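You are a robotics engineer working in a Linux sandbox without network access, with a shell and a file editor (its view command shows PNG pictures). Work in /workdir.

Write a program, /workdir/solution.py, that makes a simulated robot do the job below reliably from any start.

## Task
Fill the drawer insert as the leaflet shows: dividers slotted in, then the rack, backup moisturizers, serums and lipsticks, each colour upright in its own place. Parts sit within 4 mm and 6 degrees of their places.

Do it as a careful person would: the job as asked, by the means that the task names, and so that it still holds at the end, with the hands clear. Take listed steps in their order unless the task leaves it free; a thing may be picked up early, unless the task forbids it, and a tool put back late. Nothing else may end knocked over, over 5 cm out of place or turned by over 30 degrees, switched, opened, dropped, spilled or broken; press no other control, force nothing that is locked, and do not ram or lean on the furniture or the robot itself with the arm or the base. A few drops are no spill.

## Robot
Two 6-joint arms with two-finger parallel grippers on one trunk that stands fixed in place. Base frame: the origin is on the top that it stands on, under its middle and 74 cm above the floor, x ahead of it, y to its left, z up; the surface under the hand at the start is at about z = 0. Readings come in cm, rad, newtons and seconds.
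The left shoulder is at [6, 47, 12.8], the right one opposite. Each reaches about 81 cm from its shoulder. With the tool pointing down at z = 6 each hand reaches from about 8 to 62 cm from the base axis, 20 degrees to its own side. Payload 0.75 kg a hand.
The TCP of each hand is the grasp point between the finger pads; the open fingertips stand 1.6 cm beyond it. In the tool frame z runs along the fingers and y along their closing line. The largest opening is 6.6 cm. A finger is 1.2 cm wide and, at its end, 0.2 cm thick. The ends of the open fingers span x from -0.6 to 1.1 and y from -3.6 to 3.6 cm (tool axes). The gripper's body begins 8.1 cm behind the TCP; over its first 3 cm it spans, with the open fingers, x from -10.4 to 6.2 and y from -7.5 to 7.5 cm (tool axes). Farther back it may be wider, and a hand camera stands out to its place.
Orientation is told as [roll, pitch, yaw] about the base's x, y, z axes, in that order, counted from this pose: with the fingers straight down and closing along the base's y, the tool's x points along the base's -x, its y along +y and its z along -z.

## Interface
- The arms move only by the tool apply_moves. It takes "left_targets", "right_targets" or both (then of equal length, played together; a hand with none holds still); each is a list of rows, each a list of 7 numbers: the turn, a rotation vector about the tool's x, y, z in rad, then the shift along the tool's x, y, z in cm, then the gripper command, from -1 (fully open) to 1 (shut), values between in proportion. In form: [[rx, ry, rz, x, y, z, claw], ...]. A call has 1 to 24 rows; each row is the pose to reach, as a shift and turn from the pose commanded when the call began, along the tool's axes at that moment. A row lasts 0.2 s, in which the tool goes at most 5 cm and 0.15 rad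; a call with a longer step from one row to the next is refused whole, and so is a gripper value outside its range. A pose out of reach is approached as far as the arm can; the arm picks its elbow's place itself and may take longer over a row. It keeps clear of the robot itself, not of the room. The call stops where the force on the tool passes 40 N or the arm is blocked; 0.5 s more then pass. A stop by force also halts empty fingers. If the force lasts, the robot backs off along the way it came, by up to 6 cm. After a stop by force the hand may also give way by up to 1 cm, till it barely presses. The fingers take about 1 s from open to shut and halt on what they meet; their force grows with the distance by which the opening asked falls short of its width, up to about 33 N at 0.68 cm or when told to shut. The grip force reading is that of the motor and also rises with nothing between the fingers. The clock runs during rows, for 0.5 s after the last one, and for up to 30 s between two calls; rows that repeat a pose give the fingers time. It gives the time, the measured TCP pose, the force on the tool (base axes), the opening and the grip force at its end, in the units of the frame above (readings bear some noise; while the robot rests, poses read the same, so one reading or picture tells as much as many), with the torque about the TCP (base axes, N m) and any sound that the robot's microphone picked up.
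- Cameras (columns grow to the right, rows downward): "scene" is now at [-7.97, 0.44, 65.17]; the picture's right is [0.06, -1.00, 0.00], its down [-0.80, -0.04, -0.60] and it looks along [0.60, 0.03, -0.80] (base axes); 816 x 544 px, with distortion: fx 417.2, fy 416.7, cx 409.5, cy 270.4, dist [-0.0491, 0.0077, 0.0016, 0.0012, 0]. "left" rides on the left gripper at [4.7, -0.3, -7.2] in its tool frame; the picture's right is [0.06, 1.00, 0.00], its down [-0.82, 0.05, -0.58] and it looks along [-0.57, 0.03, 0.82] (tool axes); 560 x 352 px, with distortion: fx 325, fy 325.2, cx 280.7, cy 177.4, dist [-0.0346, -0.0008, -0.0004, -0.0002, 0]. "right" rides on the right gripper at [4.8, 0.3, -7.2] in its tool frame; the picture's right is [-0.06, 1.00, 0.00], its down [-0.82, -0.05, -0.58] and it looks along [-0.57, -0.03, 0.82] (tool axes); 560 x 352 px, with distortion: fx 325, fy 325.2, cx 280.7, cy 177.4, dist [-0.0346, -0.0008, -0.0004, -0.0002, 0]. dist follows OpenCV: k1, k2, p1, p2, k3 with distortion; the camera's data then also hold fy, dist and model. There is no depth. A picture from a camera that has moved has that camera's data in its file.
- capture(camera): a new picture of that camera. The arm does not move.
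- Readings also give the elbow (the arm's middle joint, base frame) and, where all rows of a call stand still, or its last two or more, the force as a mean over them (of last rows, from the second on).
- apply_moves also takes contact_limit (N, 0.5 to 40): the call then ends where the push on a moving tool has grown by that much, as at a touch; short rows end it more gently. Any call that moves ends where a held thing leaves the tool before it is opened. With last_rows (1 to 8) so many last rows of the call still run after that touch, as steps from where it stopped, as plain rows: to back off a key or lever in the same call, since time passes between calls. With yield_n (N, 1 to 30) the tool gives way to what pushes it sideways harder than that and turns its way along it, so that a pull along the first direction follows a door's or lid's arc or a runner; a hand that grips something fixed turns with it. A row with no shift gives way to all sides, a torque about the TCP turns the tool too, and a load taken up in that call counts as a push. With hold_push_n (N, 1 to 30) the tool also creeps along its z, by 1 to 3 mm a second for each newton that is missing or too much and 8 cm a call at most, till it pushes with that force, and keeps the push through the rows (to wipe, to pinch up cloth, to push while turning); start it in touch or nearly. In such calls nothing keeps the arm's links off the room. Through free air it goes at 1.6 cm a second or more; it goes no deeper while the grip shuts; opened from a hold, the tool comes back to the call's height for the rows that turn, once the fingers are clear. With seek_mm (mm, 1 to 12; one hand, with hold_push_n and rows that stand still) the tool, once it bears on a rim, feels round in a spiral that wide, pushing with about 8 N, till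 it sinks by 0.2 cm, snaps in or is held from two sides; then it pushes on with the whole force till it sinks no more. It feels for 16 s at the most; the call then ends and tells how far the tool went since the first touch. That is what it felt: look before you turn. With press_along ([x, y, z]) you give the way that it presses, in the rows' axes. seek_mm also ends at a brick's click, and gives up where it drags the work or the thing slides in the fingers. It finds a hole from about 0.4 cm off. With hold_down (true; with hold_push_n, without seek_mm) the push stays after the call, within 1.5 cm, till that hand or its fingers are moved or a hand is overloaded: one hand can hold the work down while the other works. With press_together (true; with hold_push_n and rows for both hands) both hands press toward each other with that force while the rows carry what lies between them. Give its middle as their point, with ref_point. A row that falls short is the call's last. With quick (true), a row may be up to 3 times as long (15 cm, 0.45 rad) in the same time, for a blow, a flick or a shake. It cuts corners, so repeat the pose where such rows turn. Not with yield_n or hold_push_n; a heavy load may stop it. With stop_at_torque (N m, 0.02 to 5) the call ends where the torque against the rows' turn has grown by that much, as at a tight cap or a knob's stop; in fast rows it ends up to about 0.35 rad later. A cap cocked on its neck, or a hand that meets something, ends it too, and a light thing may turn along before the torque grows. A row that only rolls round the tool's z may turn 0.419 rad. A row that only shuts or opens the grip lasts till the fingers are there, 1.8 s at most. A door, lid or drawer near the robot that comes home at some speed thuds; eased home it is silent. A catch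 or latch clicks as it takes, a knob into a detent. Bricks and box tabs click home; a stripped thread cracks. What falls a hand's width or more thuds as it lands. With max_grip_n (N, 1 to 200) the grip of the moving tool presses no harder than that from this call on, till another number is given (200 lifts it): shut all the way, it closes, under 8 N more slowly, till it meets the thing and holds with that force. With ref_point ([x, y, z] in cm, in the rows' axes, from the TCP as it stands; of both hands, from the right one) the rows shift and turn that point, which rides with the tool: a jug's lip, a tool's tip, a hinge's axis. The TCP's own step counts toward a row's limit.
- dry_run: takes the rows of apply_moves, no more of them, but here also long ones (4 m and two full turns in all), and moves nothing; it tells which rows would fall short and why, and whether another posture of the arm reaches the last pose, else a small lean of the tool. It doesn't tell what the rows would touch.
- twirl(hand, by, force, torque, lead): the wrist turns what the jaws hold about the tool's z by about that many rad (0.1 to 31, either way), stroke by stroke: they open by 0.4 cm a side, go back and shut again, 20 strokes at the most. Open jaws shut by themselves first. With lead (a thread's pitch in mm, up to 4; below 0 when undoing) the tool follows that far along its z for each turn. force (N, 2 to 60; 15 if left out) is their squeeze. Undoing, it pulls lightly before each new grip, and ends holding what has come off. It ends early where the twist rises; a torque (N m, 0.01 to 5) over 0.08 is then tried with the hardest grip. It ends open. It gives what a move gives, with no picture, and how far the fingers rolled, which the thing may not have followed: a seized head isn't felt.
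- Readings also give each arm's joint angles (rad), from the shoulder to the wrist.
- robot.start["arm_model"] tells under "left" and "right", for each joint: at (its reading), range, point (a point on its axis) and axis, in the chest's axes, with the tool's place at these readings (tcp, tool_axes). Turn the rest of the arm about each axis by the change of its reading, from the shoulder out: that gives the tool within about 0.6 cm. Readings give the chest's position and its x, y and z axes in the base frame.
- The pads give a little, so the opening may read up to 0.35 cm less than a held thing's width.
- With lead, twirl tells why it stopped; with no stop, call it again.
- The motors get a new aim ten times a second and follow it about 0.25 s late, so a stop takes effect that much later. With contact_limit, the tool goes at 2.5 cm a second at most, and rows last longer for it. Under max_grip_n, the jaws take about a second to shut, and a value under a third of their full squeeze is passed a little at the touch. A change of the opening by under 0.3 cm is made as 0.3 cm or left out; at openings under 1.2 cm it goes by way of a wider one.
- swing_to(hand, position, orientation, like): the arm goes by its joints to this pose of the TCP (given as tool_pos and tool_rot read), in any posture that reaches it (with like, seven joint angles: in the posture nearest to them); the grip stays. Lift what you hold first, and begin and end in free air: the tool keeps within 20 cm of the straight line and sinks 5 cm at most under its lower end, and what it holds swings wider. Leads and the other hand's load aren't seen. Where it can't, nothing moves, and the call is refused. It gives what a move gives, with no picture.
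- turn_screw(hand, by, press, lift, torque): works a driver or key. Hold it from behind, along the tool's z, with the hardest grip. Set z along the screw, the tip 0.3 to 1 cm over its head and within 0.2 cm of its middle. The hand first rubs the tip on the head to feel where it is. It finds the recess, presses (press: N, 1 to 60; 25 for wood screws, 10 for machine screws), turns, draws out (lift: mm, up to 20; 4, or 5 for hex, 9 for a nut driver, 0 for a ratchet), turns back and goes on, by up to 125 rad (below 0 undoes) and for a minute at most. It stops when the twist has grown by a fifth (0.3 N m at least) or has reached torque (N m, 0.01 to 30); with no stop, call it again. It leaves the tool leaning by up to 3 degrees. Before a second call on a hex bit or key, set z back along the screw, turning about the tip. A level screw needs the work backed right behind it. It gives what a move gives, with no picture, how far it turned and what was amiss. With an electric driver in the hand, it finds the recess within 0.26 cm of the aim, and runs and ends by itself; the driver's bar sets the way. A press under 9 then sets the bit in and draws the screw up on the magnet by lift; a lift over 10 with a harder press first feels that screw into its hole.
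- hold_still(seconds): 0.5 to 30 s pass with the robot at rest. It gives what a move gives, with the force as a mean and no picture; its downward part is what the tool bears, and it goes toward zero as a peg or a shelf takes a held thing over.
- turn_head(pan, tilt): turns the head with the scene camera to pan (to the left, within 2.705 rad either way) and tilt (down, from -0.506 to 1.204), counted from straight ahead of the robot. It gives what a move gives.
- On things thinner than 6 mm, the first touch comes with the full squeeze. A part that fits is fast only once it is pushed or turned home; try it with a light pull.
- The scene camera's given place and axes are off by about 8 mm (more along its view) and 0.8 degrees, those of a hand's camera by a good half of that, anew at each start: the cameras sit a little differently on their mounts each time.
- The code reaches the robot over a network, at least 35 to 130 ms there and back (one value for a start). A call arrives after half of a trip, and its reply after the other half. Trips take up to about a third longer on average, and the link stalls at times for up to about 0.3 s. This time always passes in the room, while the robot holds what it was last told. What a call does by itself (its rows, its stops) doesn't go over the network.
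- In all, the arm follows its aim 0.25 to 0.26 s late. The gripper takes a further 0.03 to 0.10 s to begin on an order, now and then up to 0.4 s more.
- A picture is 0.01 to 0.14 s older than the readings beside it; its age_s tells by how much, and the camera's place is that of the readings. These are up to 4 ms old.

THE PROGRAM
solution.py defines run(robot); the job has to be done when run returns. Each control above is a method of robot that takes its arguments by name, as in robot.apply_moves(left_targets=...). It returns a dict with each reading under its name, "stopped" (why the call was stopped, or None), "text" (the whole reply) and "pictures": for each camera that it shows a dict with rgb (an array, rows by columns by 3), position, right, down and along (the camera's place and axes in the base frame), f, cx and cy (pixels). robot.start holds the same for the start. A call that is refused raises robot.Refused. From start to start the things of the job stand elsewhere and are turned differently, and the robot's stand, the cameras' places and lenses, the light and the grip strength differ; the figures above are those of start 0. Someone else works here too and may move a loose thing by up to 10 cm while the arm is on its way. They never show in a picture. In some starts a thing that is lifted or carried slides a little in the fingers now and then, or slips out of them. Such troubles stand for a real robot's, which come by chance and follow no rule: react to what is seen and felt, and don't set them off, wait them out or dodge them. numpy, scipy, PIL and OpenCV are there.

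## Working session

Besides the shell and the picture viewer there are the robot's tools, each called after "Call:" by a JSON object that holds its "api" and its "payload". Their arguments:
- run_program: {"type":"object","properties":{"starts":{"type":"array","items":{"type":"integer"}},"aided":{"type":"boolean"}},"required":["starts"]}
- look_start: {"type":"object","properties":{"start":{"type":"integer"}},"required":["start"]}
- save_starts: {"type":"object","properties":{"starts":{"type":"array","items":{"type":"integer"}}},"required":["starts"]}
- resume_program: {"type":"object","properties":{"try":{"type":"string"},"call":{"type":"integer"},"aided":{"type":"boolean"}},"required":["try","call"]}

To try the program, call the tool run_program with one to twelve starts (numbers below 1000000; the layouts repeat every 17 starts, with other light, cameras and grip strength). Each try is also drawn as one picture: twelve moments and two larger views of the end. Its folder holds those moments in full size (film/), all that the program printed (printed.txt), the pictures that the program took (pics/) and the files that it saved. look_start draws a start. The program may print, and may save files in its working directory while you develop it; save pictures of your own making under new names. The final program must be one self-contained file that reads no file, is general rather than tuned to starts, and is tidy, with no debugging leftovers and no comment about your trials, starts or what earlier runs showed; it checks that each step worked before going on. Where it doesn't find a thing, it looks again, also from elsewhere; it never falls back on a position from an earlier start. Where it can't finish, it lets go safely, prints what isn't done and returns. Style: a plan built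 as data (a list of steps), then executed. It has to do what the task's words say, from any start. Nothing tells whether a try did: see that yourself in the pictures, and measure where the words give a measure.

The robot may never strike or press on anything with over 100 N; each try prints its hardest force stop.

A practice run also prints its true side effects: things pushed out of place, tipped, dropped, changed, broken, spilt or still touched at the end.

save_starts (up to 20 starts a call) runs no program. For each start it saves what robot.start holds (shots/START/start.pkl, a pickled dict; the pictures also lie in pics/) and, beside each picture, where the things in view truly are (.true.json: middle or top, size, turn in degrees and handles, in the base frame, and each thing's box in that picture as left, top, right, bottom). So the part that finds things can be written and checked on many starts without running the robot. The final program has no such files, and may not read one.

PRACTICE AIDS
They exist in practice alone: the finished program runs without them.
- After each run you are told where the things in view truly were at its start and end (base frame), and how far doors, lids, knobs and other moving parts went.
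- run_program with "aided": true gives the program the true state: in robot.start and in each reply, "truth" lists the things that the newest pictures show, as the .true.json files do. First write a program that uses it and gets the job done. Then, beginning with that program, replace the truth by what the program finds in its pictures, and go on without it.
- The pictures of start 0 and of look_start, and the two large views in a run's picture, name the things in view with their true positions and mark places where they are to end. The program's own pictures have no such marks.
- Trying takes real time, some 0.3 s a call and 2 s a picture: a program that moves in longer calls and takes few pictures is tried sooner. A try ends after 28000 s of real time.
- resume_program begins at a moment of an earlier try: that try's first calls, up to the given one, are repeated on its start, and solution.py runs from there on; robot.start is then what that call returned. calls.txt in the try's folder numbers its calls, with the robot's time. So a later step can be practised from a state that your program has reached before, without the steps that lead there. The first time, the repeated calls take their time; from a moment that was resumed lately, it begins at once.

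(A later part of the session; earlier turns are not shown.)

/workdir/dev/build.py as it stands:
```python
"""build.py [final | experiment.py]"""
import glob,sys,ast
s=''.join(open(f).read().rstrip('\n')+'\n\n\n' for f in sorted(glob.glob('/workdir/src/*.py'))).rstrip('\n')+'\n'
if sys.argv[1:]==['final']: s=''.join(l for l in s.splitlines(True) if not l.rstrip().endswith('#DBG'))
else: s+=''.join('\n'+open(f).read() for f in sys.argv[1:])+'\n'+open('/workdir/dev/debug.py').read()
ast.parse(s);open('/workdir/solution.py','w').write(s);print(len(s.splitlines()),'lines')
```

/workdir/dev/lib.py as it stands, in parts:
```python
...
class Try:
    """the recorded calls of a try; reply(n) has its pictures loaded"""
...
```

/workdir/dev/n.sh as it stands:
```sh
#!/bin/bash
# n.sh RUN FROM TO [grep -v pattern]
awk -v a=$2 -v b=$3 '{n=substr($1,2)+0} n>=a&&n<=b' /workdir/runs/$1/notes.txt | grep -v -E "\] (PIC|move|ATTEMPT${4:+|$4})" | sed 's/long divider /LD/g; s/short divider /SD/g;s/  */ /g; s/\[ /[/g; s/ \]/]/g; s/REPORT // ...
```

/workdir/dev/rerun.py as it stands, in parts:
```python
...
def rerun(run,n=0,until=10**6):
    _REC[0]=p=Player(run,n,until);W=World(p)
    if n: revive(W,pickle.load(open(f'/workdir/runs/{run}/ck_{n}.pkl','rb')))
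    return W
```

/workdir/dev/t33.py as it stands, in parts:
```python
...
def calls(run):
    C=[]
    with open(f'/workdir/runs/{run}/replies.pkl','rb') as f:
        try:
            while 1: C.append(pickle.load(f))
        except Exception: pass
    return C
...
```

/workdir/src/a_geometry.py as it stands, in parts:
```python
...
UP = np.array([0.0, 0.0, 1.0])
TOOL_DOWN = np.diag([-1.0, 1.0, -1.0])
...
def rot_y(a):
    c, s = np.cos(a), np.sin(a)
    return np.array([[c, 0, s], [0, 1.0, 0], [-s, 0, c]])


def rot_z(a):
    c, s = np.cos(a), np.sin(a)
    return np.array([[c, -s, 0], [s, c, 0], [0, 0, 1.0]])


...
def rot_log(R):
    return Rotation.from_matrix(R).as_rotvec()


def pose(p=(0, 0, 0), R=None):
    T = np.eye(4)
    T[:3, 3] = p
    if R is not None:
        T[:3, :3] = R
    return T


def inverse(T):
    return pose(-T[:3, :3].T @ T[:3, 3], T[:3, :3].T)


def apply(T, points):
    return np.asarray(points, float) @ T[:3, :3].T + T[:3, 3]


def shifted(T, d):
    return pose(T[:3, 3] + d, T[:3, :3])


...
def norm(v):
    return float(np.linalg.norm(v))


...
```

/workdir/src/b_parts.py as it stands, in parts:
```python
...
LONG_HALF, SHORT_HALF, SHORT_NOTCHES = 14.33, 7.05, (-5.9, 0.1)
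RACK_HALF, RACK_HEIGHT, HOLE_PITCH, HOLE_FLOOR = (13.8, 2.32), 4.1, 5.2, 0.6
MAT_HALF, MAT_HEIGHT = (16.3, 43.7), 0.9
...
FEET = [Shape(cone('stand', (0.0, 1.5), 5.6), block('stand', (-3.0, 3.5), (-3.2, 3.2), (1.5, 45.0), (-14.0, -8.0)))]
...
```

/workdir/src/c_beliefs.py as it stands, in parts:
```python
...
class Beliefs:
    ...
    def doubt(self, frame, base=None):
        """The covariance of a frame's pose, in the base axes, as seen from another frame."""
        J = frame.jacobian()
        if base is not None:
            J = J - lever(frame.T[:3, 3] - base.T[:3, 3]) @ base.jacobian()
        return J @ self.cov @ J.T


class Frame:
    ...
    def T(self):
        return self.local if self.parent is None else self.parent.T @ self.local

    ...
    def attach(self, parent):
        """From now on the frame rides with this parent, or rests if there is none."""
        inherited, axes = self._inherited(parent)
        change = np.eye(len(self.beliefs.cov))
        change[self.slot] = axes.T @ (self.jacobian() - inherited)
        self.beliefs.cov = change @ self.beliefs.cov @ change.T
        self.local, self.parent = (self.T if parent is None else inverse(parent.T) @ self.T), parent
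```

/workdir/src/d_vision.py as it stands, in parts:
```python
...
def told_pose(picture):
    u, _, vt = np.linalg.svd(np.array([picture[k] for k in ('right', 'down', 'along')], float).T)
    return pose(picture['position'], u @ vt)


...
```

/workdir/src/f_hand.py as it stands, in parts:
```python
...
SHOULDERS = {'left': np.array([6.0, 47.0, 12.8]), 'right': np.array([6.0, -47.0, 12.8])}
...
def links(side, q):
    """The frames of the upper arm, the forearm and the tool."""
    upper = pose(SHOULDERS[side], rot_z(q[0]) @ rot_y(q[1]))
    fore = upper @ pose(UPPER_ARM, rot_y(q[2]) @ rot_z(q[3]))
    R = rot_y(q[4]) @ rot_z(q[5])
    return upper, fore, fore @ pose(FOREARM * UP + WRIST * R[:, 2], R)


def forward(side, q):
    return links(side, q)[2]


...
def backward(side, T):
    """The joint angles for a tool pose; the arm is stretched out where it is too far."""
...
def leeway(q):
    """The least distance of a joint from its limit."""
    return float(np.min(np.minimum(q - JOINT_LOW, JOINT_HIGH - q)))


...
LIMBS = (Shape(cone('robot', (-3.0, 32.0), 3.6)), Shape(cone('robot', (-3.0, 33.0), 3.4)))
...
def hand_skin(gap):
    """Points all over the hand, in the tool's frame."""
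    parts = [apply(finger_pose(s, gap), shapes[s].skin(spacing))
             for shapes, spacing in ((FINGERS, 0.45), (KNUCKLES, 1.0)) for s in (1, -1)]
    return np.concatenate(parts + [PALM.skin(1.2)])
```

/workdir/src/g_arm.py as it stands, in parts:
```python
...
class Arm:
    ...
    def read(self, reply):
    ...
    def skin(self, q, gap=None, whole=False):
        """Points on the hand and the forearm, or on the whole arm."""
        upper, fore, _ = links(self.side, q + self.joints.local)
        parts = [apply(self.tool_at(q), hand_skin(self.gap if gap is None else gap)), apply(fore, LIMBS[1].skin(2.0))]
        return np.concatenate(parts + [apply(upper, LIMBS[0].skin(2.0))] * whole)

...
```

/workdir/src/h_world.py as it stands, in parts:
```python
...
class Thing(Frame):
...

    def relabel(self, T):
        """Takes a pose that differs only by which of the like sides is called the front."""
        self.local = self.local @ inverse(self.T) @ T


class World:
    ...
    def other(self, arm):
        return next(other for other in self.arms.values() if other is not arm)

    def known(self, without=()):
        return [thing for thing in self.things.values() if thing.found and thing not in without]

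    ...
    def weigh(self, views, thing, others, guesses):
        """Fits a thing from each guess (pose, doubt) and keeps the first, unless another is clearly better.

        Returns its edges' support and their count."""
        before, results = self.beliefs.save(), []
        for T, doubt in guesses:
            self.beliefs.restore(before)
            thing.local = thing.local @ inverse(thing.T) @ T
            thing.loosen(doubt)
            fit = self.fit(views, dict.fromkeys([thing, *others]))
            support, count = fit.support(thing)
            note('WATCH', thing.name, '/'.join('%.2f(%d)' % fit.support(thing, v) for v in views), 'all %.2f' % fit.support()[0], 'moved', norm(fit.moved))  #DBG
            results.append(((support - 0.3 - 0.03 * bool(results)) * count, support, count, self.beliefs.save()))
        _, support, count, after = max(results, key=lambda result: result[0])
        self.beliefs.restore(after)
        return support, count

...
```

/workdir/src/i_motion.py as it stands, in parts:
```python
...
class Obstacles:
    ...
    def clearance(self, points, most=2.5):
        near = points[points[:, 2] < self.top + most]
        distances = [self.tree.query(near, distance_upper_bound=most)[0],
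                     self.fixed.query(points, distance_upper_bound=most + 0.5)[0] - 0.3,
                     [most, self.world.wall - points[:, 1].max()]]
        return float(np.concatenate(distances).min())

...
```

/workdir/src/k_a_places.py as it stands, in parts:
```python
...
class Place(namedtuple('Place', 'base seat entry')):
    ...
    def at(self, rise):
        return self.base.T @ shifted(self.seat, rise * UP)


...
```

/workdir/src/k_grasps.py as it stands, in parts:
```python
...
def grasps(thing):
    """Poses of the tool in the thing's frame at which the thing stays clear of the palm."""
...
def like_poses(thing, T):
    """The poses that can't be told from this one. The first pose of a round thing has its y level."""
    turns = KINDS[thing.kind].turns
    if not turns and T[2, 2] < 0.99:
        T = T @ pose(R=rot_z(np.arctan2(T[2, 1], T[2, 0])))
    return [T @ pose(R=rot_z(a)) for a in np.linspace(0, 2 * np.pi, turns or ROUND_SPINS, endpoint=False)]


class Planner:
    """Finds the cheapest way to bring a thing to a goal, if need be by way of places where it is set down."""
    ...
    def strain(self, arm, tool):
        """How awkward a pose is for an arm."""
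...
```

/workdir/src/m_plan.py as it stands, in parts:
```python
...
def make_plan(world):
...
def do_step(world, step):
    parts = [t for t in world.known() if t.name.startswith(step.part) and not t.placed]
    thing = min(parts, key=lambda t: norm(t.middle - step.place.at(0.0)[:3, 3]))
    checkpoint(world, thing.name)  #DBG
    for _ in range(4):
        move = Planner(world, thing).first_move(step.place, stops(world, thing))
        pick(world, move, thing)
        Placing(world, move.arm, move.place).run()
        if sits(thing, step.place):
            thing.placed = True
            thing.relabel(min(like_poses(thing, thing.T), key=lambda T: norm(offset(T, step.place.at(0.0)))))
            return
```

```bash
cd /workdir; export OMP_NUM_THREADS=1; grep -E "^\[(7[0-4][0-9])\] (move right|MOVE)" runs/013_start20/notes.txt | cut -c1-170 | sed 's/  */ /g' | head -24; python3 - <<'E'
exec(open('/workdir/dev/rerun.py').read())
W=rerun('013_start5',403);a=W.arms['left'];t=Try('013_start5')
for n in (407,408,409,410):
    a.read(t.calls[n][2]);T=forward('left',a.q);P=apply(T,hand_skin(6.6))
    tr=cKDTree(np.concatenate([s.skin(.5) for s in FEET]));d=tr.query(P)[0];k=d.argmin()
    up=apply(links('left',a.q)[0],LIMBS[0].skin(1.));print(n,T[:3,3],d.min(),P[k],hand_skin(6.6)[k],'upper',cKDTree(up).query(P)[0].min())
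E
```

```text
[703] move right 9 [ 1.14 0.684 1.114 0.099 0.503 -0.08 ] [ 1.143 0.679 1.105 0.093 0.505 -0.078] 1.76 [1.6 3.2 4.9] None
[704] move right 9 [ 1.141 0.682 1.114 0.095 0.511 -0.076] [ 1.141 0.679 1.098 0.096 0.525 -0.078] 1.76 [1.3 2.2 4.5] None
[708] move right 9 [ 1.142 0.678 1.125 0.093 0.497 -0.075] [ 1.145 0.673 1.116 0.083 0.508 -0.065] 1.76 [-1. -1.5 3.6] None
[709] move right 9 [ 1.142 0.679 1.123 0.095 0.496 -0.077] [ 1.145 0.672 1.116 0.089 0.503 -0.07 ] 1.76 [0.7 3.2 4.9] None
[710] move right 4 [ 1.144 0.69 1.144 0.102 0.465 -0.081] [ 1.145 0.682 1.14 0.092 0.468 -0.074] 1.76 [2.4 4.4 5.5] None
[714] move right 8 [ 1.148 0.725 1.176 0.112 0.402 -0.092] [ 1.145 0.709 1.168 0.098 0.408 -0.088] 1.76 [-0.5 -1.7 7.4] None
[718] move right 6 [ 1.137 0.655 1.083 0.116 0.53 -0.082] [ 1.144 0.681 1.092 0.092 0.529 -0.066] 1.76 [ 0.6 1.4 -7.3] None
[722] move right 9 [ 1.143 0.686 1.107 0.11 0.511 -0.086] [ 1.142 0.68 1.099 0.108 0.519 -0.091] 1.76 [1.7 2.9 4.8] None
[723] move right 9 [ 1.144 0.688 1.105 0.106 0.512 -0.078] [ 1.147 0.685 1.09 0.1 0.525 -0.076] 1.76 [0.5 1.9 4.2] None
[724] move right 9 [ 1.143 0.686 1.109 0.109 0.51 -0.08 ] [ 1.144 0.679 1.101 0.113 0.518 -0.087] 1.76 [-0.2 1.3 5.2] None
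[728] move right 4 [ 1.149 0.696 1.135 0.11 0.472 -0.081] [ 1.145 0.69 1.121 0.1 0.486 -0.078] 1.76 [1.8 1.8 4.2] None
[732] move right 8 [ 1.143 0.726 1.177 0.127 0.399 -0.101] [ 1.143 0.713 1.16 0.122 0.41 -0.104] 1.76 [-0.1 -0.4 9.5] None
[736] move right 6 [ 1.137 0.655 1.089 0.127 0.522 -0.086] [ 1.142 0.683 1.095 0.107 0.522 -0.074] 1.76 [ 0.6 2.1 -7.5] None
[740] move right 10 [ 1.126 0.64 1.224 0.241 0.297 -0.051] [ 1.132 0.631 1.214 0.211 0.307 -0.025] 1.76 [1.3 1.8 5. ] None
[741] move right 9 [ 1.122 0.643 1.222 0.262 0.299 -0.072] [ 1.123 0.637 1.211 0.254 0.309 -0.067] 1.76 [0.2 0.4 3.9] None
[742] move right 9 [ 1.124 0.642 1.222 0.253 0.299 -0.065] [ 1.128 0.636 1.212 0.245 0.307 -0.063] 1.76 [0.4 2.2 4.8] None
[743] move right 9 [ 1.124 0.642 1.221 0.249 0.3 -0.06 ] [ 1.129 0.634 1.216 0.232 0.301 -0.046] 1.76 [1.1 2.1 4. ] None
[744] move right 9 [ 1.124 0.643 1.22 0.25 0.303 -0.062] [ 1.126 0.634 1.213 0.248 0.305 -0.066] 1.76 [1.3 2. 4.4] None
[748] move right 13 [ 1.1 0.585 1.338 0.56 -0.011 0.04 ] [ 1.101 0.578 1.33 -2.341 0.006 2.937] 1.76 [1.3 0. 3.3] None
[749] move right 9 [ 1.102 0.588 1.332 0.559 -0.014 0.021] [ 1.105 0.571 1.33 -2.415 0.009 3.01 ] 1.76 [ 4.5 7.7 -6.8] None
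407 [20.3  43.12 11.48] 2.1720411247528437 [14.414 46.443 16.405] [-2.295 -6.49  -4.749] upper 5.32776139260696
408 [20.18 43.31 10.04] 1.978877021726254 [14.234 46.285 15.73 ] [-2.917 -6.3   -5.327] upper 4.670456265736937
409 [19.94 43.57 10.08] 1.9027187929875826 [14.183 46.54  15.962] [-2.917 -6.3   -5.327] upper 4.6785962650837
410 [19.55 43.36 10.28] 1.6086335552683386 [13.873 46.405 16.202] [-2.917 -6.3   -5.327] upper 4.44256773323765
```

```bash
cd /workdir; export OMP_NUM_THREADS=1; python3 - <<'E'
def sub(f,a,b):
    s=open(f).read();assert a in s,(f,a);open(f,'w').write(s.replace(a,b,1))
sub('src/h_world.py','''    def relabel(self, T):
        """Takes a pose that differs only by which of the like sides is called the front."""
        self.local = self.local @ inverse(self.T) @ T
''','''    def put(self, T):
        """Takes another pose, with the same doubt."""
        self.local = squared(self.local @ inverse(self.T) @ T)
''')
sub('src/h_world.py',"thing.local = thing.local @ inverse(thing.T) @ T","thing.put(T)")
sub('src/l_b_skills.py',"thing.relabel(","thing.put(")
sub('src/m_plan.py',"thing.relabel(","thing.put(")
sub('src/a_geometry.py',"def apply(T, points):",'''def squared(T):
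    """The pose with its axes made square to each other."""
    u, _, vt = np.linalg.svd(T[:3, :3])
    return pose(T[:3, 3], u @ vt)


def apply(T, points):''')
sub('src/d_vision.py',"""    u, _, vt = np.linalg.svd(np.array([picture[k] for k in ('right', 'down', 'along')], float).T)
    return pose(picture['position'], u @ vt)""","""    return squared(pose(picture['position'], np.array([picture[k] for k in ('right', 'down', 'along')], float).T))""")
sub('src/c_beliefs.py',"else inverse(parent.T) @ self.T), parent","else inverse(parent.T) @ self.T), parent")
sub('src/c_beliefs.py',"self.local, self.parent = (self.T if parent is None else inverse(parent.T) @ self.T), parent","self.local, self.parent = squared(self.T if parent is None else inverse(parent.T) @ self.T), parent")
sub('src/b_parts.py',"4.1, 5.2, 0.6","4.1, 5.2, 1.4")
E
grep CHECKPOINT runs/013_start5/notes.txt | head -8;  grep CHECKPOINT runs/013_start19/notes.txt; cat > dev/t38.py <<'E'
exec(open('/workdir/dev/rerun.py').read())
n=[int(l.split(']')[0][1:]) for l in open('/workdir/runs/013_start5/notes.txt') if 'CHECKPOINT rack' in l][0]
W=rerun('013_start5',n);th=W.rack;P=Planner(W,th);pl=make_plan(W)[5].place
print(th.T, [(t.name,t.middle) for t in W.known() if norm(t.middle-th.middle)<16])
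for key in P.keys:
    a,G=key[0],P.grasps[key[1]]
    if a.side=='right' and G[2,3]>0:
        print(G[:3,3],[round(x,2) for T in (th.T,pl.at(.6)) for L in like_poses(th,T) for x in(P.strain(a,L@G),P.obstacles.clearance(apply(L@G,P.skin),1.2))])
E
python3 dev/t38.py | head -24
```

```text
[45] CHECKPOINT long divider 2 cpu 47.378
[101] CHECKPOINT long divider 1 cpu 59.388
[136] CHECKPOINT short divider 3 cpu 70.33
[212] CHECKPOINT short divider 2 cpu 93.557
[295] CHECKPOINT short divider 1 cpu 124.959
[369] CHECKPOINT rack cpu 148.361
[369] CHECKPOINT green jar cpu 148.654
[403] CHECKPOINT pink jar cpu 159.402
[45] CHECKPOINT long divider 2 cpu 47.46
[187] CHECKPOINT long divider 1 cpu 84.257
[338] CHECKPOINT short divider 3 cpu 134.616
[430] CHECKPOINT short divider 2 cpu 161.806
[510] CHECKPOINT short divider 1 cpu 185.458
[639] CHECKPOINT end cpu 233.329
[[ -1.      0.002   0.003  36.726]
 [ -0.002  -1.     -0.    -34.385]
 [  0.003  -0.      1.      0.966]
 [  0.      0.      0.      1.   ]] [('rack', array([ 36.732, -34.386,   3.041])), ('red lipstick', array([ 24.713, -26.46 ,   4.605])), ('pink lipstick', array([ 29.962, -40.274,   3.716])), ('purple lipstick', array([ 36.636, -37.934,   4.537])), ('black lipstick', array([ 33.419, -22.969,   4.599]))]
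[0.54 0.   4.35] [np.float64(0.86), 0.02, np.float64(0.02), 0.03, inf, 0.47, inf, 0.49]
[0.367 0.    4.429] [np.float64(1.02), 0.02, np.float64(0.12), 0.04, np.float64(0.97), 0.45, inf, 0.43]
[0.697 0.    4.242] [np.float64(0.87), 0.04, np.float64(0.11), 0.02, inf, 0.39, np.float64(1.28), 0.42]
[0.183 0.    4.477] [np.float64(1.35), 0.01, np.float64(0.41), 0.04, np.float64(0.38), 0.39, inf, 0.37]
[0.832 0.    4.108] [np.float64(1.0), 0.04, np.float64(0.36), 0.04, inf, 0.34, np.float64(1.15), 0.35]
[-0.007  0.     4.493] [np.float64(1.84), 0.05, np.float64(1.05), 0.03, np.float64(0.84), 0.34, inf, 0.33]
[0.943 0.    3.953] [np.float64(1.37), 0.02, np.float64(0.79), 0.02, inf, 0.3, np.float64(1.49), 0.31]
[-0.159  0.     4.481] [np.float64(2.34), 0.03, np.float64(1.9), 0.03, np.float64(1.37), 0.32, inf, 0.33]
[1.01  0.    3.816] [np.float64(1.81), 0.04, np.float64(1.25), 0.01, inf, 0.31, np.float64(1.85), 0.12]
[-0.29   0.     4.454] [np.float64(2.85), 0.03, np.float64(2.65), 0.03, np.float64(1.99), 0.33, inf, 0.32]
[0.54 0.   4.55] [np.float64(0.86), 0.04, np.float64(0.02), 0.03, inf, 0.67, inf, 0.68]
[0.367 0.    4.629] [np.float64(1.02), 0.02, np.float64(0.12), 0.02, np.float64(1.01), 0.65, inf, 0.62]
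[0.697 0.    4.442] [np.float64(0.87), 0.02, np.float64(0.11), 0.03, inf, 0.59, np.float64(1.3), 0.61]
[0.183 0.    4.677] [np.float64(1.35), 0.04, np.float64(0.41), 0.03, np.float64(0.38), 0.58, inf, 0.57]
[0.832 0.    4.308] [np.float64(1.01), 0.02, np.float64(0.36), 0.02, inf, 0.53, np.float64(1.15), 0.55]
[-0.007  0.     4.693] [np.float64(1.84), 0.03, np.float64(1.03), 0.02, np.float64(0.84), 0.53, inf, 0.53]
[0.943 0.    4.153] [np.float64(1.36), 0.04, np.float64(0.79), 0.05, inf, 0.49, np.float64(1.49), 0.5]
[-0.159  0.     4.681] [np.float64(2.34), 0.02, np.float64(1.88), 0.04, np.float64(1.37), 0.52, inf, 0.52]
[1.01  0.    4.016] [np.float64(1.8), 0.01, np.float64(1.25), -0.04, inf, 0.49, np.float64(1.85), 0.11]
[-0.29   0.     4.654] [np.float64(2.84), 0.03, np.float64(2.63), 0.05, np.float64(1.99), 0.52, inf, 0.52]
```

```bash
cd /workdir; for r in 5 20 19; do echo == $r; bash dev/n.sh 013_start$r 46 1000 'SETTLE|WATCH|POST|hover|REACHED|GRIPPED|DOWN|above|down|MOVE' | sed 's/ true .*//; s/ cpu.*//' | awk '{if($2=="AGAIN"){printf "x"}else if($2=="CHECKPOINT"){printf "\n%s ",$1}else{$1="";printf "%s;",$0}}' | cut -c1-200; echo; done
```

```text
== 5
 hover LD2 b-t [.02 .01 .04]; above LD2 off [-.05 .02 4.16] [-. -. -.1] b-t [.03 .02 -.04]; above LD2 off [-.17 -.06 3.41] [. -.5 -.1] b-t [.1 .05 .01]; down LD2 off [-.18 -.12 2.29] [-2.5 -.2 -.2] b-
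[101]  hover LD1 b-t [-.01 -. .05]; above LD1 off [-.03 .12 4.53] [-.4 .2 -.4] b-t [.07 -.07 .05]; above LD1 off [-.21 -.1 3.4] [-.4 .1 .] b-t [.08 .01 .12]; down LD1 off [-.14 .1 2.19] [.1 .1 -.1] b-
[136]  hover SD3 b-t [.04 -.02 .02]; above SD3 off [.23 -.09 2.5] [.2 -.2 .2] b-t [.09 . .15]; above SD3 off [-. -.12 1.52] [-.4 -.2 -.2] b-t [.06 .04 .17]; down SD3 off [-.02 -.07 .23] [-. -.2 -.3] b
[212]  hover SD2 b-t [.08 -. .01]; above SD2 off [-.18 .16 4.46] [-1.2 .1 -.1] b-t [.09 -.01 .07]; above SD2 off [-.14 -.07 3.34] [-.5 .2 -.2] b-t [.03 .04 .05]; down SD2 off [.07 .09 2.78] [.1 -.6 .1
[295]  hover SD1 b-t [.05 -.13 -.]; above SD1 off [-.02 .2 4.42] [-.6 -.1 .] b-t [.06 -.09 .01]; above SD1 off [.13 -.19 3.43] [.1 -.3 -.1] b-t [-. -.09 .03]; down SD1 off [.09 .11 2.76] [.3 -.8 -.1] 
[369]  TROUBLE neither hand can get at the rack;
[369]  hover green jar b-t [-.1 .07 .05]; above green jar off [-.05 -.08 3.74] [1. .3 -.3] b-t [-.03 .03 .09]; above green jar off [.02 -.06 3.54] [. -.3 .1] b-t [.01 .1 .1]; down green jar off [.15 -
[403]  hover pink jar b-t [-.05 .12 .19]; TROUBLE the left arm was stopped: the arm fell short;
[410]  TROUBLE the left arm was stopped: the arm fell short;
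[411]  TROUBLE the left arm was stopped: the arm fell short;
[412]  TROUBLE the left arm was stopped: the arm fell short;
[413]  TROUBLE the left arm was stopped: the arm fell short;
[414]  TROUBLE the left arm was stopped: the arm fell short;
[415]  TROUBLE the left arm was stopped: the arm fell short;
[416]  hover red lipstick b-t [-.03 .01 -.]; TROUBLE the left arm was stopped: the arm fell short;
[426] 

== 20
 hover LD1 b-t [-.01 .24 .03]; above LD1 off [-.1 -.1 4.5] [-.4 .2 -.4] b-t [-.02 -.03 .11]; above LD1 off [-.18 .1 3.4] [-. -.2 .2] b-t [-.02 -.03 .11]; down LD1 off [-.1 .07 2.23] [-.3 -.1 -.1] b-t 
[84]  hover LD2 b-t [-.01 .27 .01]; above LD2 off [-.03 .03 4.4] [-. .1 -.1] b-t [.05 .06 .01]; above LD2 off [-.2 -.04 3.25] [-.1 -.2 .1] b-t [.07 -.01 .06]; down LD2 off [-.04 .09 2.08] [1.3 -.1 .] 
[121]  hover SD1 b-t [-.19 -.11 -.01]; above SD1 off [-.25 -.06 2.44] [-.4 .2 -.1] b-t [-.08 .26 .04]; above SD1 off [.01 -.04 1.59] [-. . -.2] b-t [-.1 .22 .09]; down SD1 off [-.18 -.09 .31] [. .4 -.
[193]  hover SD2 b-t [-.23 -.07 .02]; above SD2 off [-.28 .08 4.78] [-.5 .1 .2] b-t [.06 -.05 .1]; above SD2 off [.08 .01 3.58] [-.2 .1 .1] b-t [.02 -.03 .1]; down SD2 off [-.01 .09 2.47] [.5 -2.9 -.2
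[276]  hover SD3 b-t [-.3 -.2 .01]; above SD3 off [-.05 .24 4.47] [-.7 -. .2] b-t [-.1 -.08 .08]; above SD3 off [.05 -.01 3.49] [-.1 .2 -.] b-t [-.1 -.05 .1]; down SD3 off [-.06 .01 2.24] [-.2 -.4 -.]
[308]  hover rack b-t [-.59 .08 .12]; above rack off [-.3 .09 3.77] [-1.1 .6 -.2] b-t [.08 .12 .14]; above rack off [-.01 -.09 3.35] [.8 .3 -.] b-t [.05 .07 .13]; down rack off [-.12 -.09 2.19] [-.3 -
[347]  hover green jar b-t [.47 -.03 .06]; above green jar off [.03 -.07 4.35] [1.1 -.1 -.1] b-t [-.06 -.16 .13]; above green jar off [-.06 -.13 3.45] [.2 -.5 .1] b-t [-.07 -.17 .13]; down green jar o
[382]  hover pink jar b-t [.61 -.06 .13]; above pink jar off [-.25 -.05 4.29] [.6 1.5 -.2] b-t [.04 -.1 .16]; above pink jar off [-.14 -.13 3.34] [.5 .3 -.2] b-t [-. -.09 .11]; down pink jar off [.02 
[416]  hover blue jar b-t [.37 .03 .09]; above blue jar off [-.1 .13 3.88] [.8 .2 .] b-t [.14 -.13 .05]; above blue jar off [-.09 .03 3.24] [.5 .2 -.3] b-t [.04 -.13 .12]; down blue jar off [.06 .09 2
[447]  hover white jar b-t [.55 .3 .29]; above white jar off [-.13 -.19 4.04] [-2. . -.2] b-t [.19 -.05 .12]; above white jar off [-.04 .03 3.22] [.3 -. .1] b-t [.17 -.12 .1]; down white jar off [-.03
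[479]  hover teal serum b-t [.13 .45 .03]; above teal serum off [.2 -.06 4.44] [.3 .1 -.2] b-t [-.05 -.05 -.03]; above teal serum off [.02 -.05 3.49] [.3 . -.] b-t [-.04 -.03 .01]; down teal serum off
[513]  hover yellow serum b-t [.41 .1 .04]; above yellow serum off [.19 .01 3.98] [.9 .4 -.1] b-t [.05 -.02 .02]; above yellow serum off [.03 -.09 3.4] [-. -.5 .2] b-t [.02 -.04 .04]; down yellow seru
[547]  hover black serum b-t [.26 -.02 -.]; above black serum off [-.25 -.05 4.38] [.9 -.1 -.2] b-t [-.03 .02 .13]; above black serum off [.03 .01 3.19] [.4 .1 .] b-t [-.04 .02 .14]; down black serum 
[578]  hover brown serum b-t [.23 .43 -.]; above brown serum off [-.27 .12 4.35] [.3 . .] b-t [.17 .14 .01]; above brown serum off [-.03 .07 3.5] [-. .2 .2] b-t [.22 .12 .06]; down brown serum off [.2
[613]  hover red lipstick b-t [-.44 .18 .02]; above red lipstick off [-.04 .16 4.71] [.7 1.1 .4] b-t [.15 .06 .07]; above red lipstick off [-.1 .07 3.94] [-.1 .6 .3] b-t [.09 .07 .01]; down red lipsti
[750] 

== 19
 hover LD2 b-t [.08 -.17 .06]; above LD2 off [.23 -.04 4.03] [.5 .1 .1] b-t [.12 -.01 .03]; above LD2 off [.22 -.07 3.39] [-. .4 .2] b-t [.11 -.03 -.02]; down LD2 off [.08 . 2.28] [2.6 -.3 -.4] b-t [.
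[187]  hover LD1 b-t [-.01 -.15 .06]; above LD1 off [.12 -.06 3.96] [-.8 .6 -.2] b-t [.03 .04 .08]; above LD1 off [.19 .01 3.34] [.1 .2 -.] b-t [.09 -.02 .06]; down LD1 off [.12 -.28 2.38] [-2.4 -.1 .
[338]  hover SD3 b-t [.12 -.06 -.02]; above SD3 off [.39 .14 2.18] [-. -3. .5] b-t [.17 -.22 .03]; above SD3 off [-.08 .05 1.51] [.3 -.3 .] b-t [.16 -.22 .07]; down SD3 off [-.03 .06 .15] [.1 .2 -.] b
[430]  hover SD2 b-t [.18 -.04 .01]; above SD2 off [.17 .04 2.52] [.1 -.3 .1] b-t [.05 -.15 .11]; above SD2 off [.13 .19 1.31] [-. -.4 .4] b-t [.08 -.12 .19]; down SD2 off [-.04 .11 .19] [-.4 .1 .] b-
[510]  hover SD1 b-t [.26 -.11 .04]; above SD1 off [-.29 .26 4.92] [.1 1.6 .7] b-t [.2 -.02 1.52]; above SD1 off [-.3 . 2.13] [.2 13.3 -.2] b-t [.27 -.07 .08]; down SD1 off [.06 -.04 2.51] [-.7 -1.3 -
[639] 
```

```bash
cd /workdir; cat > dev/s.py <<'E'
"""s.py RUN.. : one line per move"""
import sys,re,glob
def nums(s): return [float(x) for x in re.findall(r'-?\d+\.?\d*(?:e-?\d+)?',s)]
def f(v): return ' '.join(('%.2f'%x).replace('0.','.',1) if abs(x)<1 else '%.1f'%x for x in v)
short=lambda s:s.replace('long divider ','LD').replace('short divider ','SD').replace(' lipstick','L').replace(' serum','S').replace(' jar','J')
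for run in sys.argv[1:]:
  for d in sorted(glob.glob(f'/workdir/runs/{run}/notes.txt')):
    print('==',d.split('/')[-2]);out=[];cur=None
    for l in open(d):
        n,rest=l.split(' ',1) if l[0]=='[' and ' ' in l else ('','');k=rest.split(' ')[0].strip()
        if k=='MOVE':
            m=re.match(r"MOVE (.*?) (inf|[\d.]+) (inf|[\d.]+) (\('(.))?",rest);cur=dict(h=f'{n} {short(m[1])} {m[5]} {float(m[2]):.0f}',s=0,x='');out.append(cur)
        elif k in('TROUBLE','LOST','REFOUND','SLIP','CLEAR'): out.append(dict(h='   '+n+' '+short(rest.strip())[:150]))
        elif cur is None: pass
        elif k=='SETTLE': cur['s']+=1
        elif k=='AGAIN': cur['x']+='x'
        elif k=='WIGGLE': cur['x']+='w'
        elif k=='GRIPPED': cur['g']=nums(rest.split('[')[0])[-1]
        elif k=='REPORT' and rest.split()[1]=='left':
            a=re.findall(r'\[([^]]*)\]',rest);cur['off']='off '+f(nums(a[0]))+' r '+' '.join('%.0f'%x for x in nums(a[1]))+(' b-t '+f(nums(a[3])) if len(a)>3 else '')
    for c in out: print(c['h'],*([f"g{c.get('g')} s{c['s']}",c['x'],c.get('off','')] if 's' in c else []))
E
python3 dev/s.py 013_start20 013_start5 013_start19 | grep -v "fell short"; bash dev/n.sh 013_start19 510 560 'SETTLE|POST' | sed 's/ insert \[.*//' | head -40
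```

```text
== 013_start20
[45] long divider None 1 g0.33 s12  off -.05 .06 .14 r -0 -0 0 b-t .00 .03 .05
[84] long divider None 2 g0.33 s10  off -.07 .09 .11 r -0 0 -0 b-t .11 .03 .02
[121] short divider None 1 g0.33 s6  off -.09 -.04 .12 r 0 0 0 b-t -.15 .26 .06
[157] short divider None 1 g0.33 s8  off -.05 .03 .15 r 1 0 -0 b-t .21 -.03 .07
[193] short divider None 2 g0.33 s35 xx off -.02 .02 .11 r -0 0 0 b-t .03 -.11 .03
[276] short divider None 3 g0.33 s7  off -.01 .01 .13 r -0 0 -0 b-t -.05 -.02 .04
[308] rack r 7 g4.64 s12  off -.04 -.09 .16 r 0 -0 -0 b-t .02 .11 .05
[347] greenJ l 7 g5.24 s8  off -.03 .07 .08 r 0 -0 0 b-t -.02 -.16 .06
[382] pinkJ l 5 g5.3 s8  off .14 -.04 .10 r -0 -1 0 b-t .03 -.15 .06
[416] blueJ l 5 g5.3 s6  off .05 .04 .08 r -0 -0 0 b-t .04 -.09 .05
[447] whiteJ l 5 g5.26 s6  off .02 .09 .09 r 0 -1 -0 b-t .19 -.05 .08
[479] tealS l 6 g3.52 s7  off -.02 -.12 .09 r -0 0 -0 b-t -.17 .06 .02
[513] yellowS l 5 g3.56 s7  off .06 .18 .08 r 0 0 0 b-t -.10 .10 .02
[547] blackS l 5 g3.54 s5  off .03 -.05 .05 r 0 0 0 b-t -.03 -.01 .00
[578] brownS l 9 g3.52 s7  off -.24 -.07 .01 r 0 -0 -0 b-t .09 .08 -.03
[613] redL r 7 g1.76 s37 xxxxxxx 
== 013_start5
[45] long divider None 2 g0.33 s19 x off -.08 .08 .10 r 0 -1 0 b-t .07 -.02 .01
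[101] long divider None 1 g0.33 s8  off -.02 -.03 .10 r 0 -0 -0 b-t .06 .07 .03
[136] short divider None 3 g0.33 s10  off -.04 -.02 .16 r -0 -0 -0 b-t .01 -.00 .13
[175] short divider None 3 g0.33 s9  off -.01 -.01 .11 r 1 -0 0 b-t .04 -.03 .02
[212] short divider None 2 g0.33 s28 xxx off -.02 .02 .11 r -0 -0 -0 b-t -.07 -.07 .02
[295] short divider None 1 g0.33 s28 xx off -.03 .08 .10 r -0 -0 -0 b-t -.06 .09 -.01
[369] rack None inf gNone s0  
   [369] TROUBLE neither hand can get at the rack
[369] greenJ l 6 g5.3 s7  off .03 -.07 .12 r -0 0 0 b-t .03 -.00 .07
[403] pinkJ l 6 gNone s3  
[410] blueJ l 5 gNone s0  
[411] whiteJ l 5 gNone s0  
[412] tealS l 6 gNone s0  
[413] yellowS l 5 gNone s0  
[414] blackS l 5 gNone s0  
[415] brownS l 5 gNone s0  
[416] redL r 4 g1.76 s2  
== 013_start19
[45] long divider None 2 g0.32 s52 xxxxxxx off .05 -.05 .09 r -0 -1 -0 b-t .10 .09 -.00
[187] long divider None 1 g0.32 s58 xxxxxxx off -.05 .02 .10 r -0 1 -0 b-t -.06 -.02 .02
[338] short divider None 3 g0.32 s9  off -.04 -.02 .10 r 0 0 -0 b-t .09 -.15 .07
[374] short divider None 3 g0.32 s19 x off -.03 -.09 .15 r 0 0 0 b-t -.06 -.06 .07
[430] short divider None 2 g0.32 s11  off -.06 .09 .16 r 0 -0 -0 b-t .03 -.13 .12
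[469] short divider None 2 g0.32 s14  off -.02 -.10 .12 r -0 -0 -0 b-t -.07 -.06 .02
[510] short divider None 1 g0.32 s45 xxxxxxxx 
   [639] TROUBLE the SD1 does not go in
[510] WATCH SD2 .62(216)/.76(97)/.73(46) all .69 moved 3.78
[510] left SD2 off [-.02 -.1 .12] [-.5 -.1 -.] b-t [-.07 -.06 .02] true [41.9, 5.1, 3.2] .0 0
[510] CHECKPOINT SD1 cpu 185.458
[510] MOVE SD1 5.164 5.164 ('right', array([-1.516, . , 2.631]), array([41.961, -1.618, 1.679]))
[513] WATCH SD1 .69(211)/.65(36) all .74 moved 3.197
[513] hover SD1 b-t [.26 -.11 .04] true [43.0, -21.2, 2.3] .0 0
[517] REACHED [.081 .016 .08 -.004 . .003]
[518] GRIPPED SD1 .32 [.081 .036 .013 . -.001 .004]
[525] WATCH SD1 .51(248)/.16(128)/.60(23) all .58 moved 4.069
[525] WATCH SD1 .30(126)/.25(125)/.67(24) all .58 moved 3.656
[525] above SD1 off [-.29 .26 4.92] [.1 1.6 .7] b-t [.2 -.02 1.52] true [41.5, -1.7, 6.5] 1.0 14
[530] WATCH SD1 .50(248)/.16(123)/.33(21) all .58 moved 3.53
[530] WATCH SD1 .68(184)/.54(113)/.35(23) all .63 moved 4.648
[530] above SD1 off [-.3 . 2.13] [.2 13.3 -.2] b-t [.27 -.07 .08] true [41.8, -1.9, 5.1] .0 13
[533] DOWN [-.074 .091 .385 .006 -.007 -.003] [1. 2.8 8.4]
[536] WATCH SD1 .68(195)/.64(112)/.43(9) all .64 moved 3.073
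[536] WATCH SD1 .66(195)/.63(113)/.43(9) all .64 moved 3.291
[536] down SD1 off [.06 -.04 2.51] [-.7 -1.3 -.3] b-t [.18 -.08 .01] true [41.9, -1.9, 5.6] .0 2
[536] AGAIN
[540] WATCH SD1 .61(94)/.67(124)/.28(11) all .66 moved 1.548
[540] WATCH SD1 .60(94)/.67(124)/.28(11) all .66 moved 1.458
[540] down SD1 off [.09 -.19 3.8] [-.4 -.1 .2] b-t [.24 -.04 .] true [41.9, -2.1, 6.9] 1.0 1
[545] WATCH SD1 .59(95)/.48(122)/.23(11) all .65 moved 1.894
[545] WATCH SD1 .66(196)/.48(123)/.22(11) all .66 moved 2.381
[545] above SD1 off [.01 .09 3.39] [.8 .4 .2] b-t [.27 -.09 .1] true [41.8, -1.8, 6.4] 1.0 2
[547] DOWN [.027 .073 .423 .007 -.004 -.002] [.4 1.9 7.]
[550] WATCH SD1 .64(93)/.64(114)/.40(7) all .64 moved 2.215
[550] WATCH SD1 .64(94)/.63(116)/.39(7) all .65 moved 2.191
[550] down SD1 off [.11 .02 2.54] [. -1.8 -.3] b-t [.22 -.05 .04] true [41.9, -1.9, 5.6] .0 2
[550] AGAIN
[554] WATCH SD1 .63(98)/.66(125)/.42(12) all .66 moved 1.52
[554] WATCH SD1 .63(96)/.67(125)/.40(13) all .66 moved 1.361
[554] down SD1 off [-.05 -.1 3.94] [-.6 . .4] b-t [.2 -.05 .04] true [41.8, -2.0, 7.0] 1.0 1
[558] WATCH SD1 .62(96)/.49(125)/.22(10) all .64 moved 2.234
[558] WATCH SD1 .61(96)/.50(125)/.22(10) all .64 moved 1.834
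[558] above SD1 off [-.03 .09 3.36] [-.2 .1 .4] b-t [.23 -.07 .06] true [41.8, -1.8, 6.4] 1.0 1
[559] DOWN [-.106 .19 .418 .008 -.006 .006] [2.1 5.1 7.2]
```

```bash
cd /workdir; sed -i 's/r"MOVE (.\*?) (inf|\[\\d.\]+) (inf|\[\\d.\]+) (\\(.(.))?"/XX/' dev/s.py; python3 - <<'E'
s=open('/workdir/dev/s.py').read()
import re
i=s.index('m=re.match(');j=s.index(',rest);cur')
s=s[:i]+r'''m=re.match(r"MOVE (.*?) (inf|\d+\.\d+) (inf|\d+\.\d+) (\('(.))?"'''+s[j:]
open('/workdir/dev/s.py','w').write(s)
E
for a in "5 212 369" "20 193 308" "19 374 430"; do set -- $a; echo == $1; bash dev/n.sh 013_start$1 $2 $3 'SETTLE|POST|WATCH|REACHED|GRIPPED|CHECK|hover|above' | sed 's/ true .*//' | awk '/DOWN/{d=$0;next} /down/&&d{sub(/^[^ ]* DOWN /,"",d);print $0,"|",d;d=""} /MOVE|left/{print}' | cut -c1-170; done
```

```text
== 5
[212] left SD3 off [-.01 -.01 .11] [.6 -.1 .1] b-t [.04 -.03 .02]
[212] MOVE SD2 7.928 7.928 ('right', array([-1.857, . , 2.706]), array([42.148, 5.477, 1.69]))
[241] down SD2 off [.07 .09 2.78] [.1 -.6 .1] b-t [.03 -.01 .08] | [.056 .099 .54 .004 -.007 .001] [-10.4 -22.4 3.9]
[256] down SD2 off [.05 .05 2.72] [.2 -.6 -.1] b-t [. -.06 .03] | [.044 .063 .485 .005 -.004 -.001] [-7.3 -14.9 6.]
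[270] down SD2 off [-.01 .11 2.15] [-. -5.4 -.8] b-t [.03 -.09 .05] | [-.171 .054 -.218 .001 -.006 -.001] [7.5 18.5 6.]
[285] down SD2 off [-.05 -.02 2.02] [.2 -1. .4] b-t [-.02 -.02 .03] | [-.088 .067 -.233 .002 -.001 .005] [5.3 10.3 2.8]
[289] down SD2 off [-.05 . .1] [.1 -.1 -.3] b-t [-. -.1 .] | [-.028 .077 .148 .001 -.004 -.004] [4.5 10.4 6.8]
[295] left SD2 off [-.02 .02 .11] [-.1 -. -.3] b-t [-.07 -.07 .02]
[295] MOVE SD1 5.547 5.547 ('right', array([-1.516, . , 2.631]), array([42.191, -1.53 , 1.696]))
[326] down SD1 off [.09 .11 2.76] [.3 -.8 -.1] b-t [-.05 -.1 .05] | [.093 .111 .547 .004 -.006 .] [5.2 8.5 13.7]
[343] down SD1 off [.09 .09 2.57] [.5 -2.3 -.1] b-t [.01 -.02 -.04] | [.04 .088 .281 .007 -.004 .] [2.3 3.7 7.2]
[359] down SD1 off [-.04 .04 2.2] [-. .1 -.2] b-t [-.06 .04 -.01] | [.01 -.032 -.002 . .002 -.004] [-2.8 -3.7 2.8]
[363] down SD1 off [-.02 .08 .2] [. -.2 -.3] b-t [-.05 .08 -.] | [-.033 .072 .267 .003 .001 -.003] [.5 .8 7.1]
[369] left SD1 off [-.03 .08 .1] [-.1 -.1 -.4] b-t [-.06 .09 -.01]
[369] MOVE rack inf inf None
[369] MOVE green jar 6.152 6.152 ('left', array([.043, . , 5.256]), array([45.717, -5.089, 1.694]))
== 20
[193] left SD1 off [-.05 .03 .15] [1. .1 -.3] b-t [.21 -.03 .07]
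[193] MOVE SD2 8.112 8.112 ('right', array([-1.857, . , 2.706]), array([42.151, 4.556, 1.723]))
[225] down SD2 off [-.01 .09 2.47] [.5 -2.9 -.2] b-t [.07 -.06 .09] | [-.08 .092 .153 .006 -.003 .001] [2.5 9.5 5.6]
[245] down SD2 off [.08 .08 2.5] [.4 -2.3 -.4] b-t [.07 -.07 .02] | [-.006 .132 .203 .003 -.007 -.002] [7.6 14.9 3.4]
[266] down SD2 off [-.02 .08 2.24] [-. -.4 -.6] b-t [.01 -.06 .06] | [-.076 .004 -.003 -. -.002 -.005] [13. 27. 1.7]
[270] down SD2 off [-.02 .03 .12] [-. -. .2] b-t [.04 -.11 .04] | [-.045 .043 .158 .004 -.009 -.001] [10.5 21.3 6.4]
[276] left SD2 off [-.02 .02 .11] [-.2 .1 .2] b-t [.03 -.11 .03]
[276] MOVE SD3 5.265 5.265 ('right', array([-1.516, . , 2.631]), array([42.06 , -2.507, 1.732]))
[298] down SD3 off [-.06 .01 2.24] [-.2 -.4 -.] b-t [-.02 -.03 .05] | [-.087 .054 .026 -.005 .002 .002] [-1.2 -2.3 3.9]
[302] down SD3 off [-.02 . .14] [-.4 . .1] b-t [-.06 -.02 .05] | [-.015 .056 .166 -.003 -.001 -.002] [5.6 8.8 10.]
[308] left SD3 off [-.01 .01 .13] [-.3 . -.] b-t [-.05 -.02 .04]
[308] MOVE rack 6.582 6.582 ('right', array([.367, . , 4.629]), array([32.559, 4.711, 1.708]))
== 19
[374] left SD3 off [-.04 -.02 .1] [.5 . -.2] b-t [.09 -.15 .07]
[374] MOVE SD3 4.32 4.32 ('left', array([-2.06, . , 2.55]), array([41.739, 12.58 , 1.703]))
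[402] down SD3 off [.06 -.07 2.54] [-. -2.5 .6] b-t [-.12 -.04 .05] | [-.034 -.071 .21 -.001 -.002 .001] [-.4 -1.4 6.4]
[420] down SD3 off [-.11 -.15 1.85] [-.2 4. .5] b-t [-.03 -.11 .06] | [.006 -.178 -.09 -.003 .001 .003] [1.1 -2.4 4.6]
[424] down SD3 off [-.03 -.15 .2] [-.5 .4 .9] b-t [-.14 -.11 .12] | [-.046 -.07 .223 -.003 .003 .008] [11.2 -11.9 -.6]
[430] left SD3 off [-.03 -.09 .15] [.1 . .4] b-t [-.06 -.06 .07]
[430] MOVE SD2 9.857 5.519 ('right', array([1.721, . , 2.443]), array([21.161, -5.25 , .877]))
```

```bash
cd /workdir; cat > dev/x_probe.py <<'E'
def run(robot):
    world=World(robot);rnd=np.random.default_rng(int(abs(robot.start['right_tool_pos'][1])*100));out=[]
    for arm in world.arms.values(): rest(world,arm)
    feet=cKDTree(np.concatenate([s.skin(.5) for s in FEET]))
    for arm in world.arms.values():
        k=0
        while k<130:
            if k<105: r=rnd.uniform(12,27);h=-arm.sign*rnd.uniform(-.2,1.6);p=SHOULDERS[arm.side]*[1,1,0]+[r*np.cos(h),r*np.sin(h),rnd.uniform(1.5,7)]
            else: p=np.array([rnd.uniform(8,17),rnd.uniform(-12,12),rnd.uniform(1.5,7)])
            T=pose(p,rot_z(rnd.uniform(-np.pi,np.pi))@rot_y(rnd.choice([0,0,.35,-.35,.7,-.7,.9,-.9]))@TOOL_DOWN)
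            qs=[backward(arm.side,shifted(T,z*UP)) for z in(14,7,0)];gap=rnd.choice([6.6,5.,3.2])
            if min(leeway(q) for q in qs)<.02 or abs(qs[0][5]-qs[2][5])>1: continue
            P=apply(T,hand_skin(gap));d=min(feet.query(P)[0].min(),cKDTree(apply(links(arm.side,qs[2])[0],LIMBS[0].skin(1.))).query(P)[0].min())
            if d>4.5 and rnd.random()>.06: continue
            path=[arm.aim+t*(qs[0]-arm.aim) for t in np.linspace(0,1,9)[1:]];S=inverse(forward(arm.side,arm.aim))
            Ts=[forward(arm.side,q) for q in path]+[shifted(T,z*UP) for z in np.arange(13,-.1,-1)]
            rows=[np.r_[rot_log((S@X)[:3,:3]),(S@X)[:3,3],1-2*gap/6.6].tolist() for X in Ts]
            try: text=robot.dry_run(**{arm.side+'_targets':rows})['text']
            except robot.Refused as e: text='REFUSED '+str(e)
            out.append((arm.side,Ts,gap,text));k+=1
    _pickle.dump(out,open('probe.pkl','wb'))
E
python3 dev/build.py dev/x_probe.py
```

```text
2179 lines
```

Call:
{"api": "run_program", "payload": {"starts": [5]}}

```text
start 5: the program ran to its end; ended at 38 s after 262 calls; force stops 0; side effects: none; picture: runs/014_start5/film.png
truly, at the start (base frame, cm): drawer insert middle [39.7, 5.4, 2.8], turned -90.0 degrees; long divider middle [25.2, 5.4, 2.3], turned -90.0 degrees; long divider middle [21.8, 5.4, 2.3], turned -90.0 degrees; short divider middle [43.6, -14.1, 2.3], turned 0.0 degrees; short divider middle [43.6, -17.6, 2.3], turned 0.0 degrees; short divider middle [43.6, -21.1, 2.3], turned 0.0 degrees; backup moisturizer middle [28.7, 48.5, 3.3], turned 164.0 degrees; backup moisturizer middle [40.5, 37.5, 3.3], turned 23.0 degrees; backup moisturizer middle [20.5, 43.8, 3.3], turned 163.0 degrees; backup moisturizer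 middle [47.1, 27.4, 3.3], turned -63.0 degrees; face serum middle [28.9, 39.2, 5.4], turned -69.0 degrees; face serum middle [29.5, 25.4, 5.4], turned -83.0 degrees; face serum middle [39.0, 45.4, 5.4], turned 99.0 degrees; face serum middle [20.4, 29.7, 5.4], turned -85.0 degrees; lipstick rack middle [36.9, -34.4, 3.0], turned 0.0 degrees; lipstick middle [24.9, -26.5, 4.6], turned -141.0 degrees
truly, at the end (base frame, cm): drawer insert middle [39.7, 5.4, 2.8], turned -90.0 degrees; long divider middle [25.2, 5.4, 2.3], turned -90.0 degrees; long divider middle [21.8, 5.4, 2.3], turned -90.0 degrees; short divider middle [43.6, -14.1, 2.3], turned 0.0 degrees; short divider middle [43.6, -17.6, 2.3], turned 0.0 degrees; short divider middle [43.6, -21.1, 2.3], turned 0.0 degrees; backup moisturizer middle [28.7, 48.5, 3.3], turned 164.0 degrees; backup moisturizer middle [40.5, 37.5, 3.3], turned 23.0 degrees; backup moisturizer middle [20.5, 43.8, 3.3], turned 163.0 degrees; backup moisturizer middle [47.1, 27.4, 3.3], turned -63.0 degrees; face serum middle [28.9, 39.2, 5.4], turned -69.0 degrees; face serum middle [29.5, 25.4, 5.4], turned -83.0 degrees; face serum middle [39.0, 45.4, 5.4], turned 99.0 degrees; face serum middle [20.4, 29.7, 5.4], turned -85.0 degrees; lipstick rack middle [36.9, -34.4, 3.0], turned 0.0 degrees; lipstick middle [24.9, -26.5, 4.6], turned -141.0 degrees
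```

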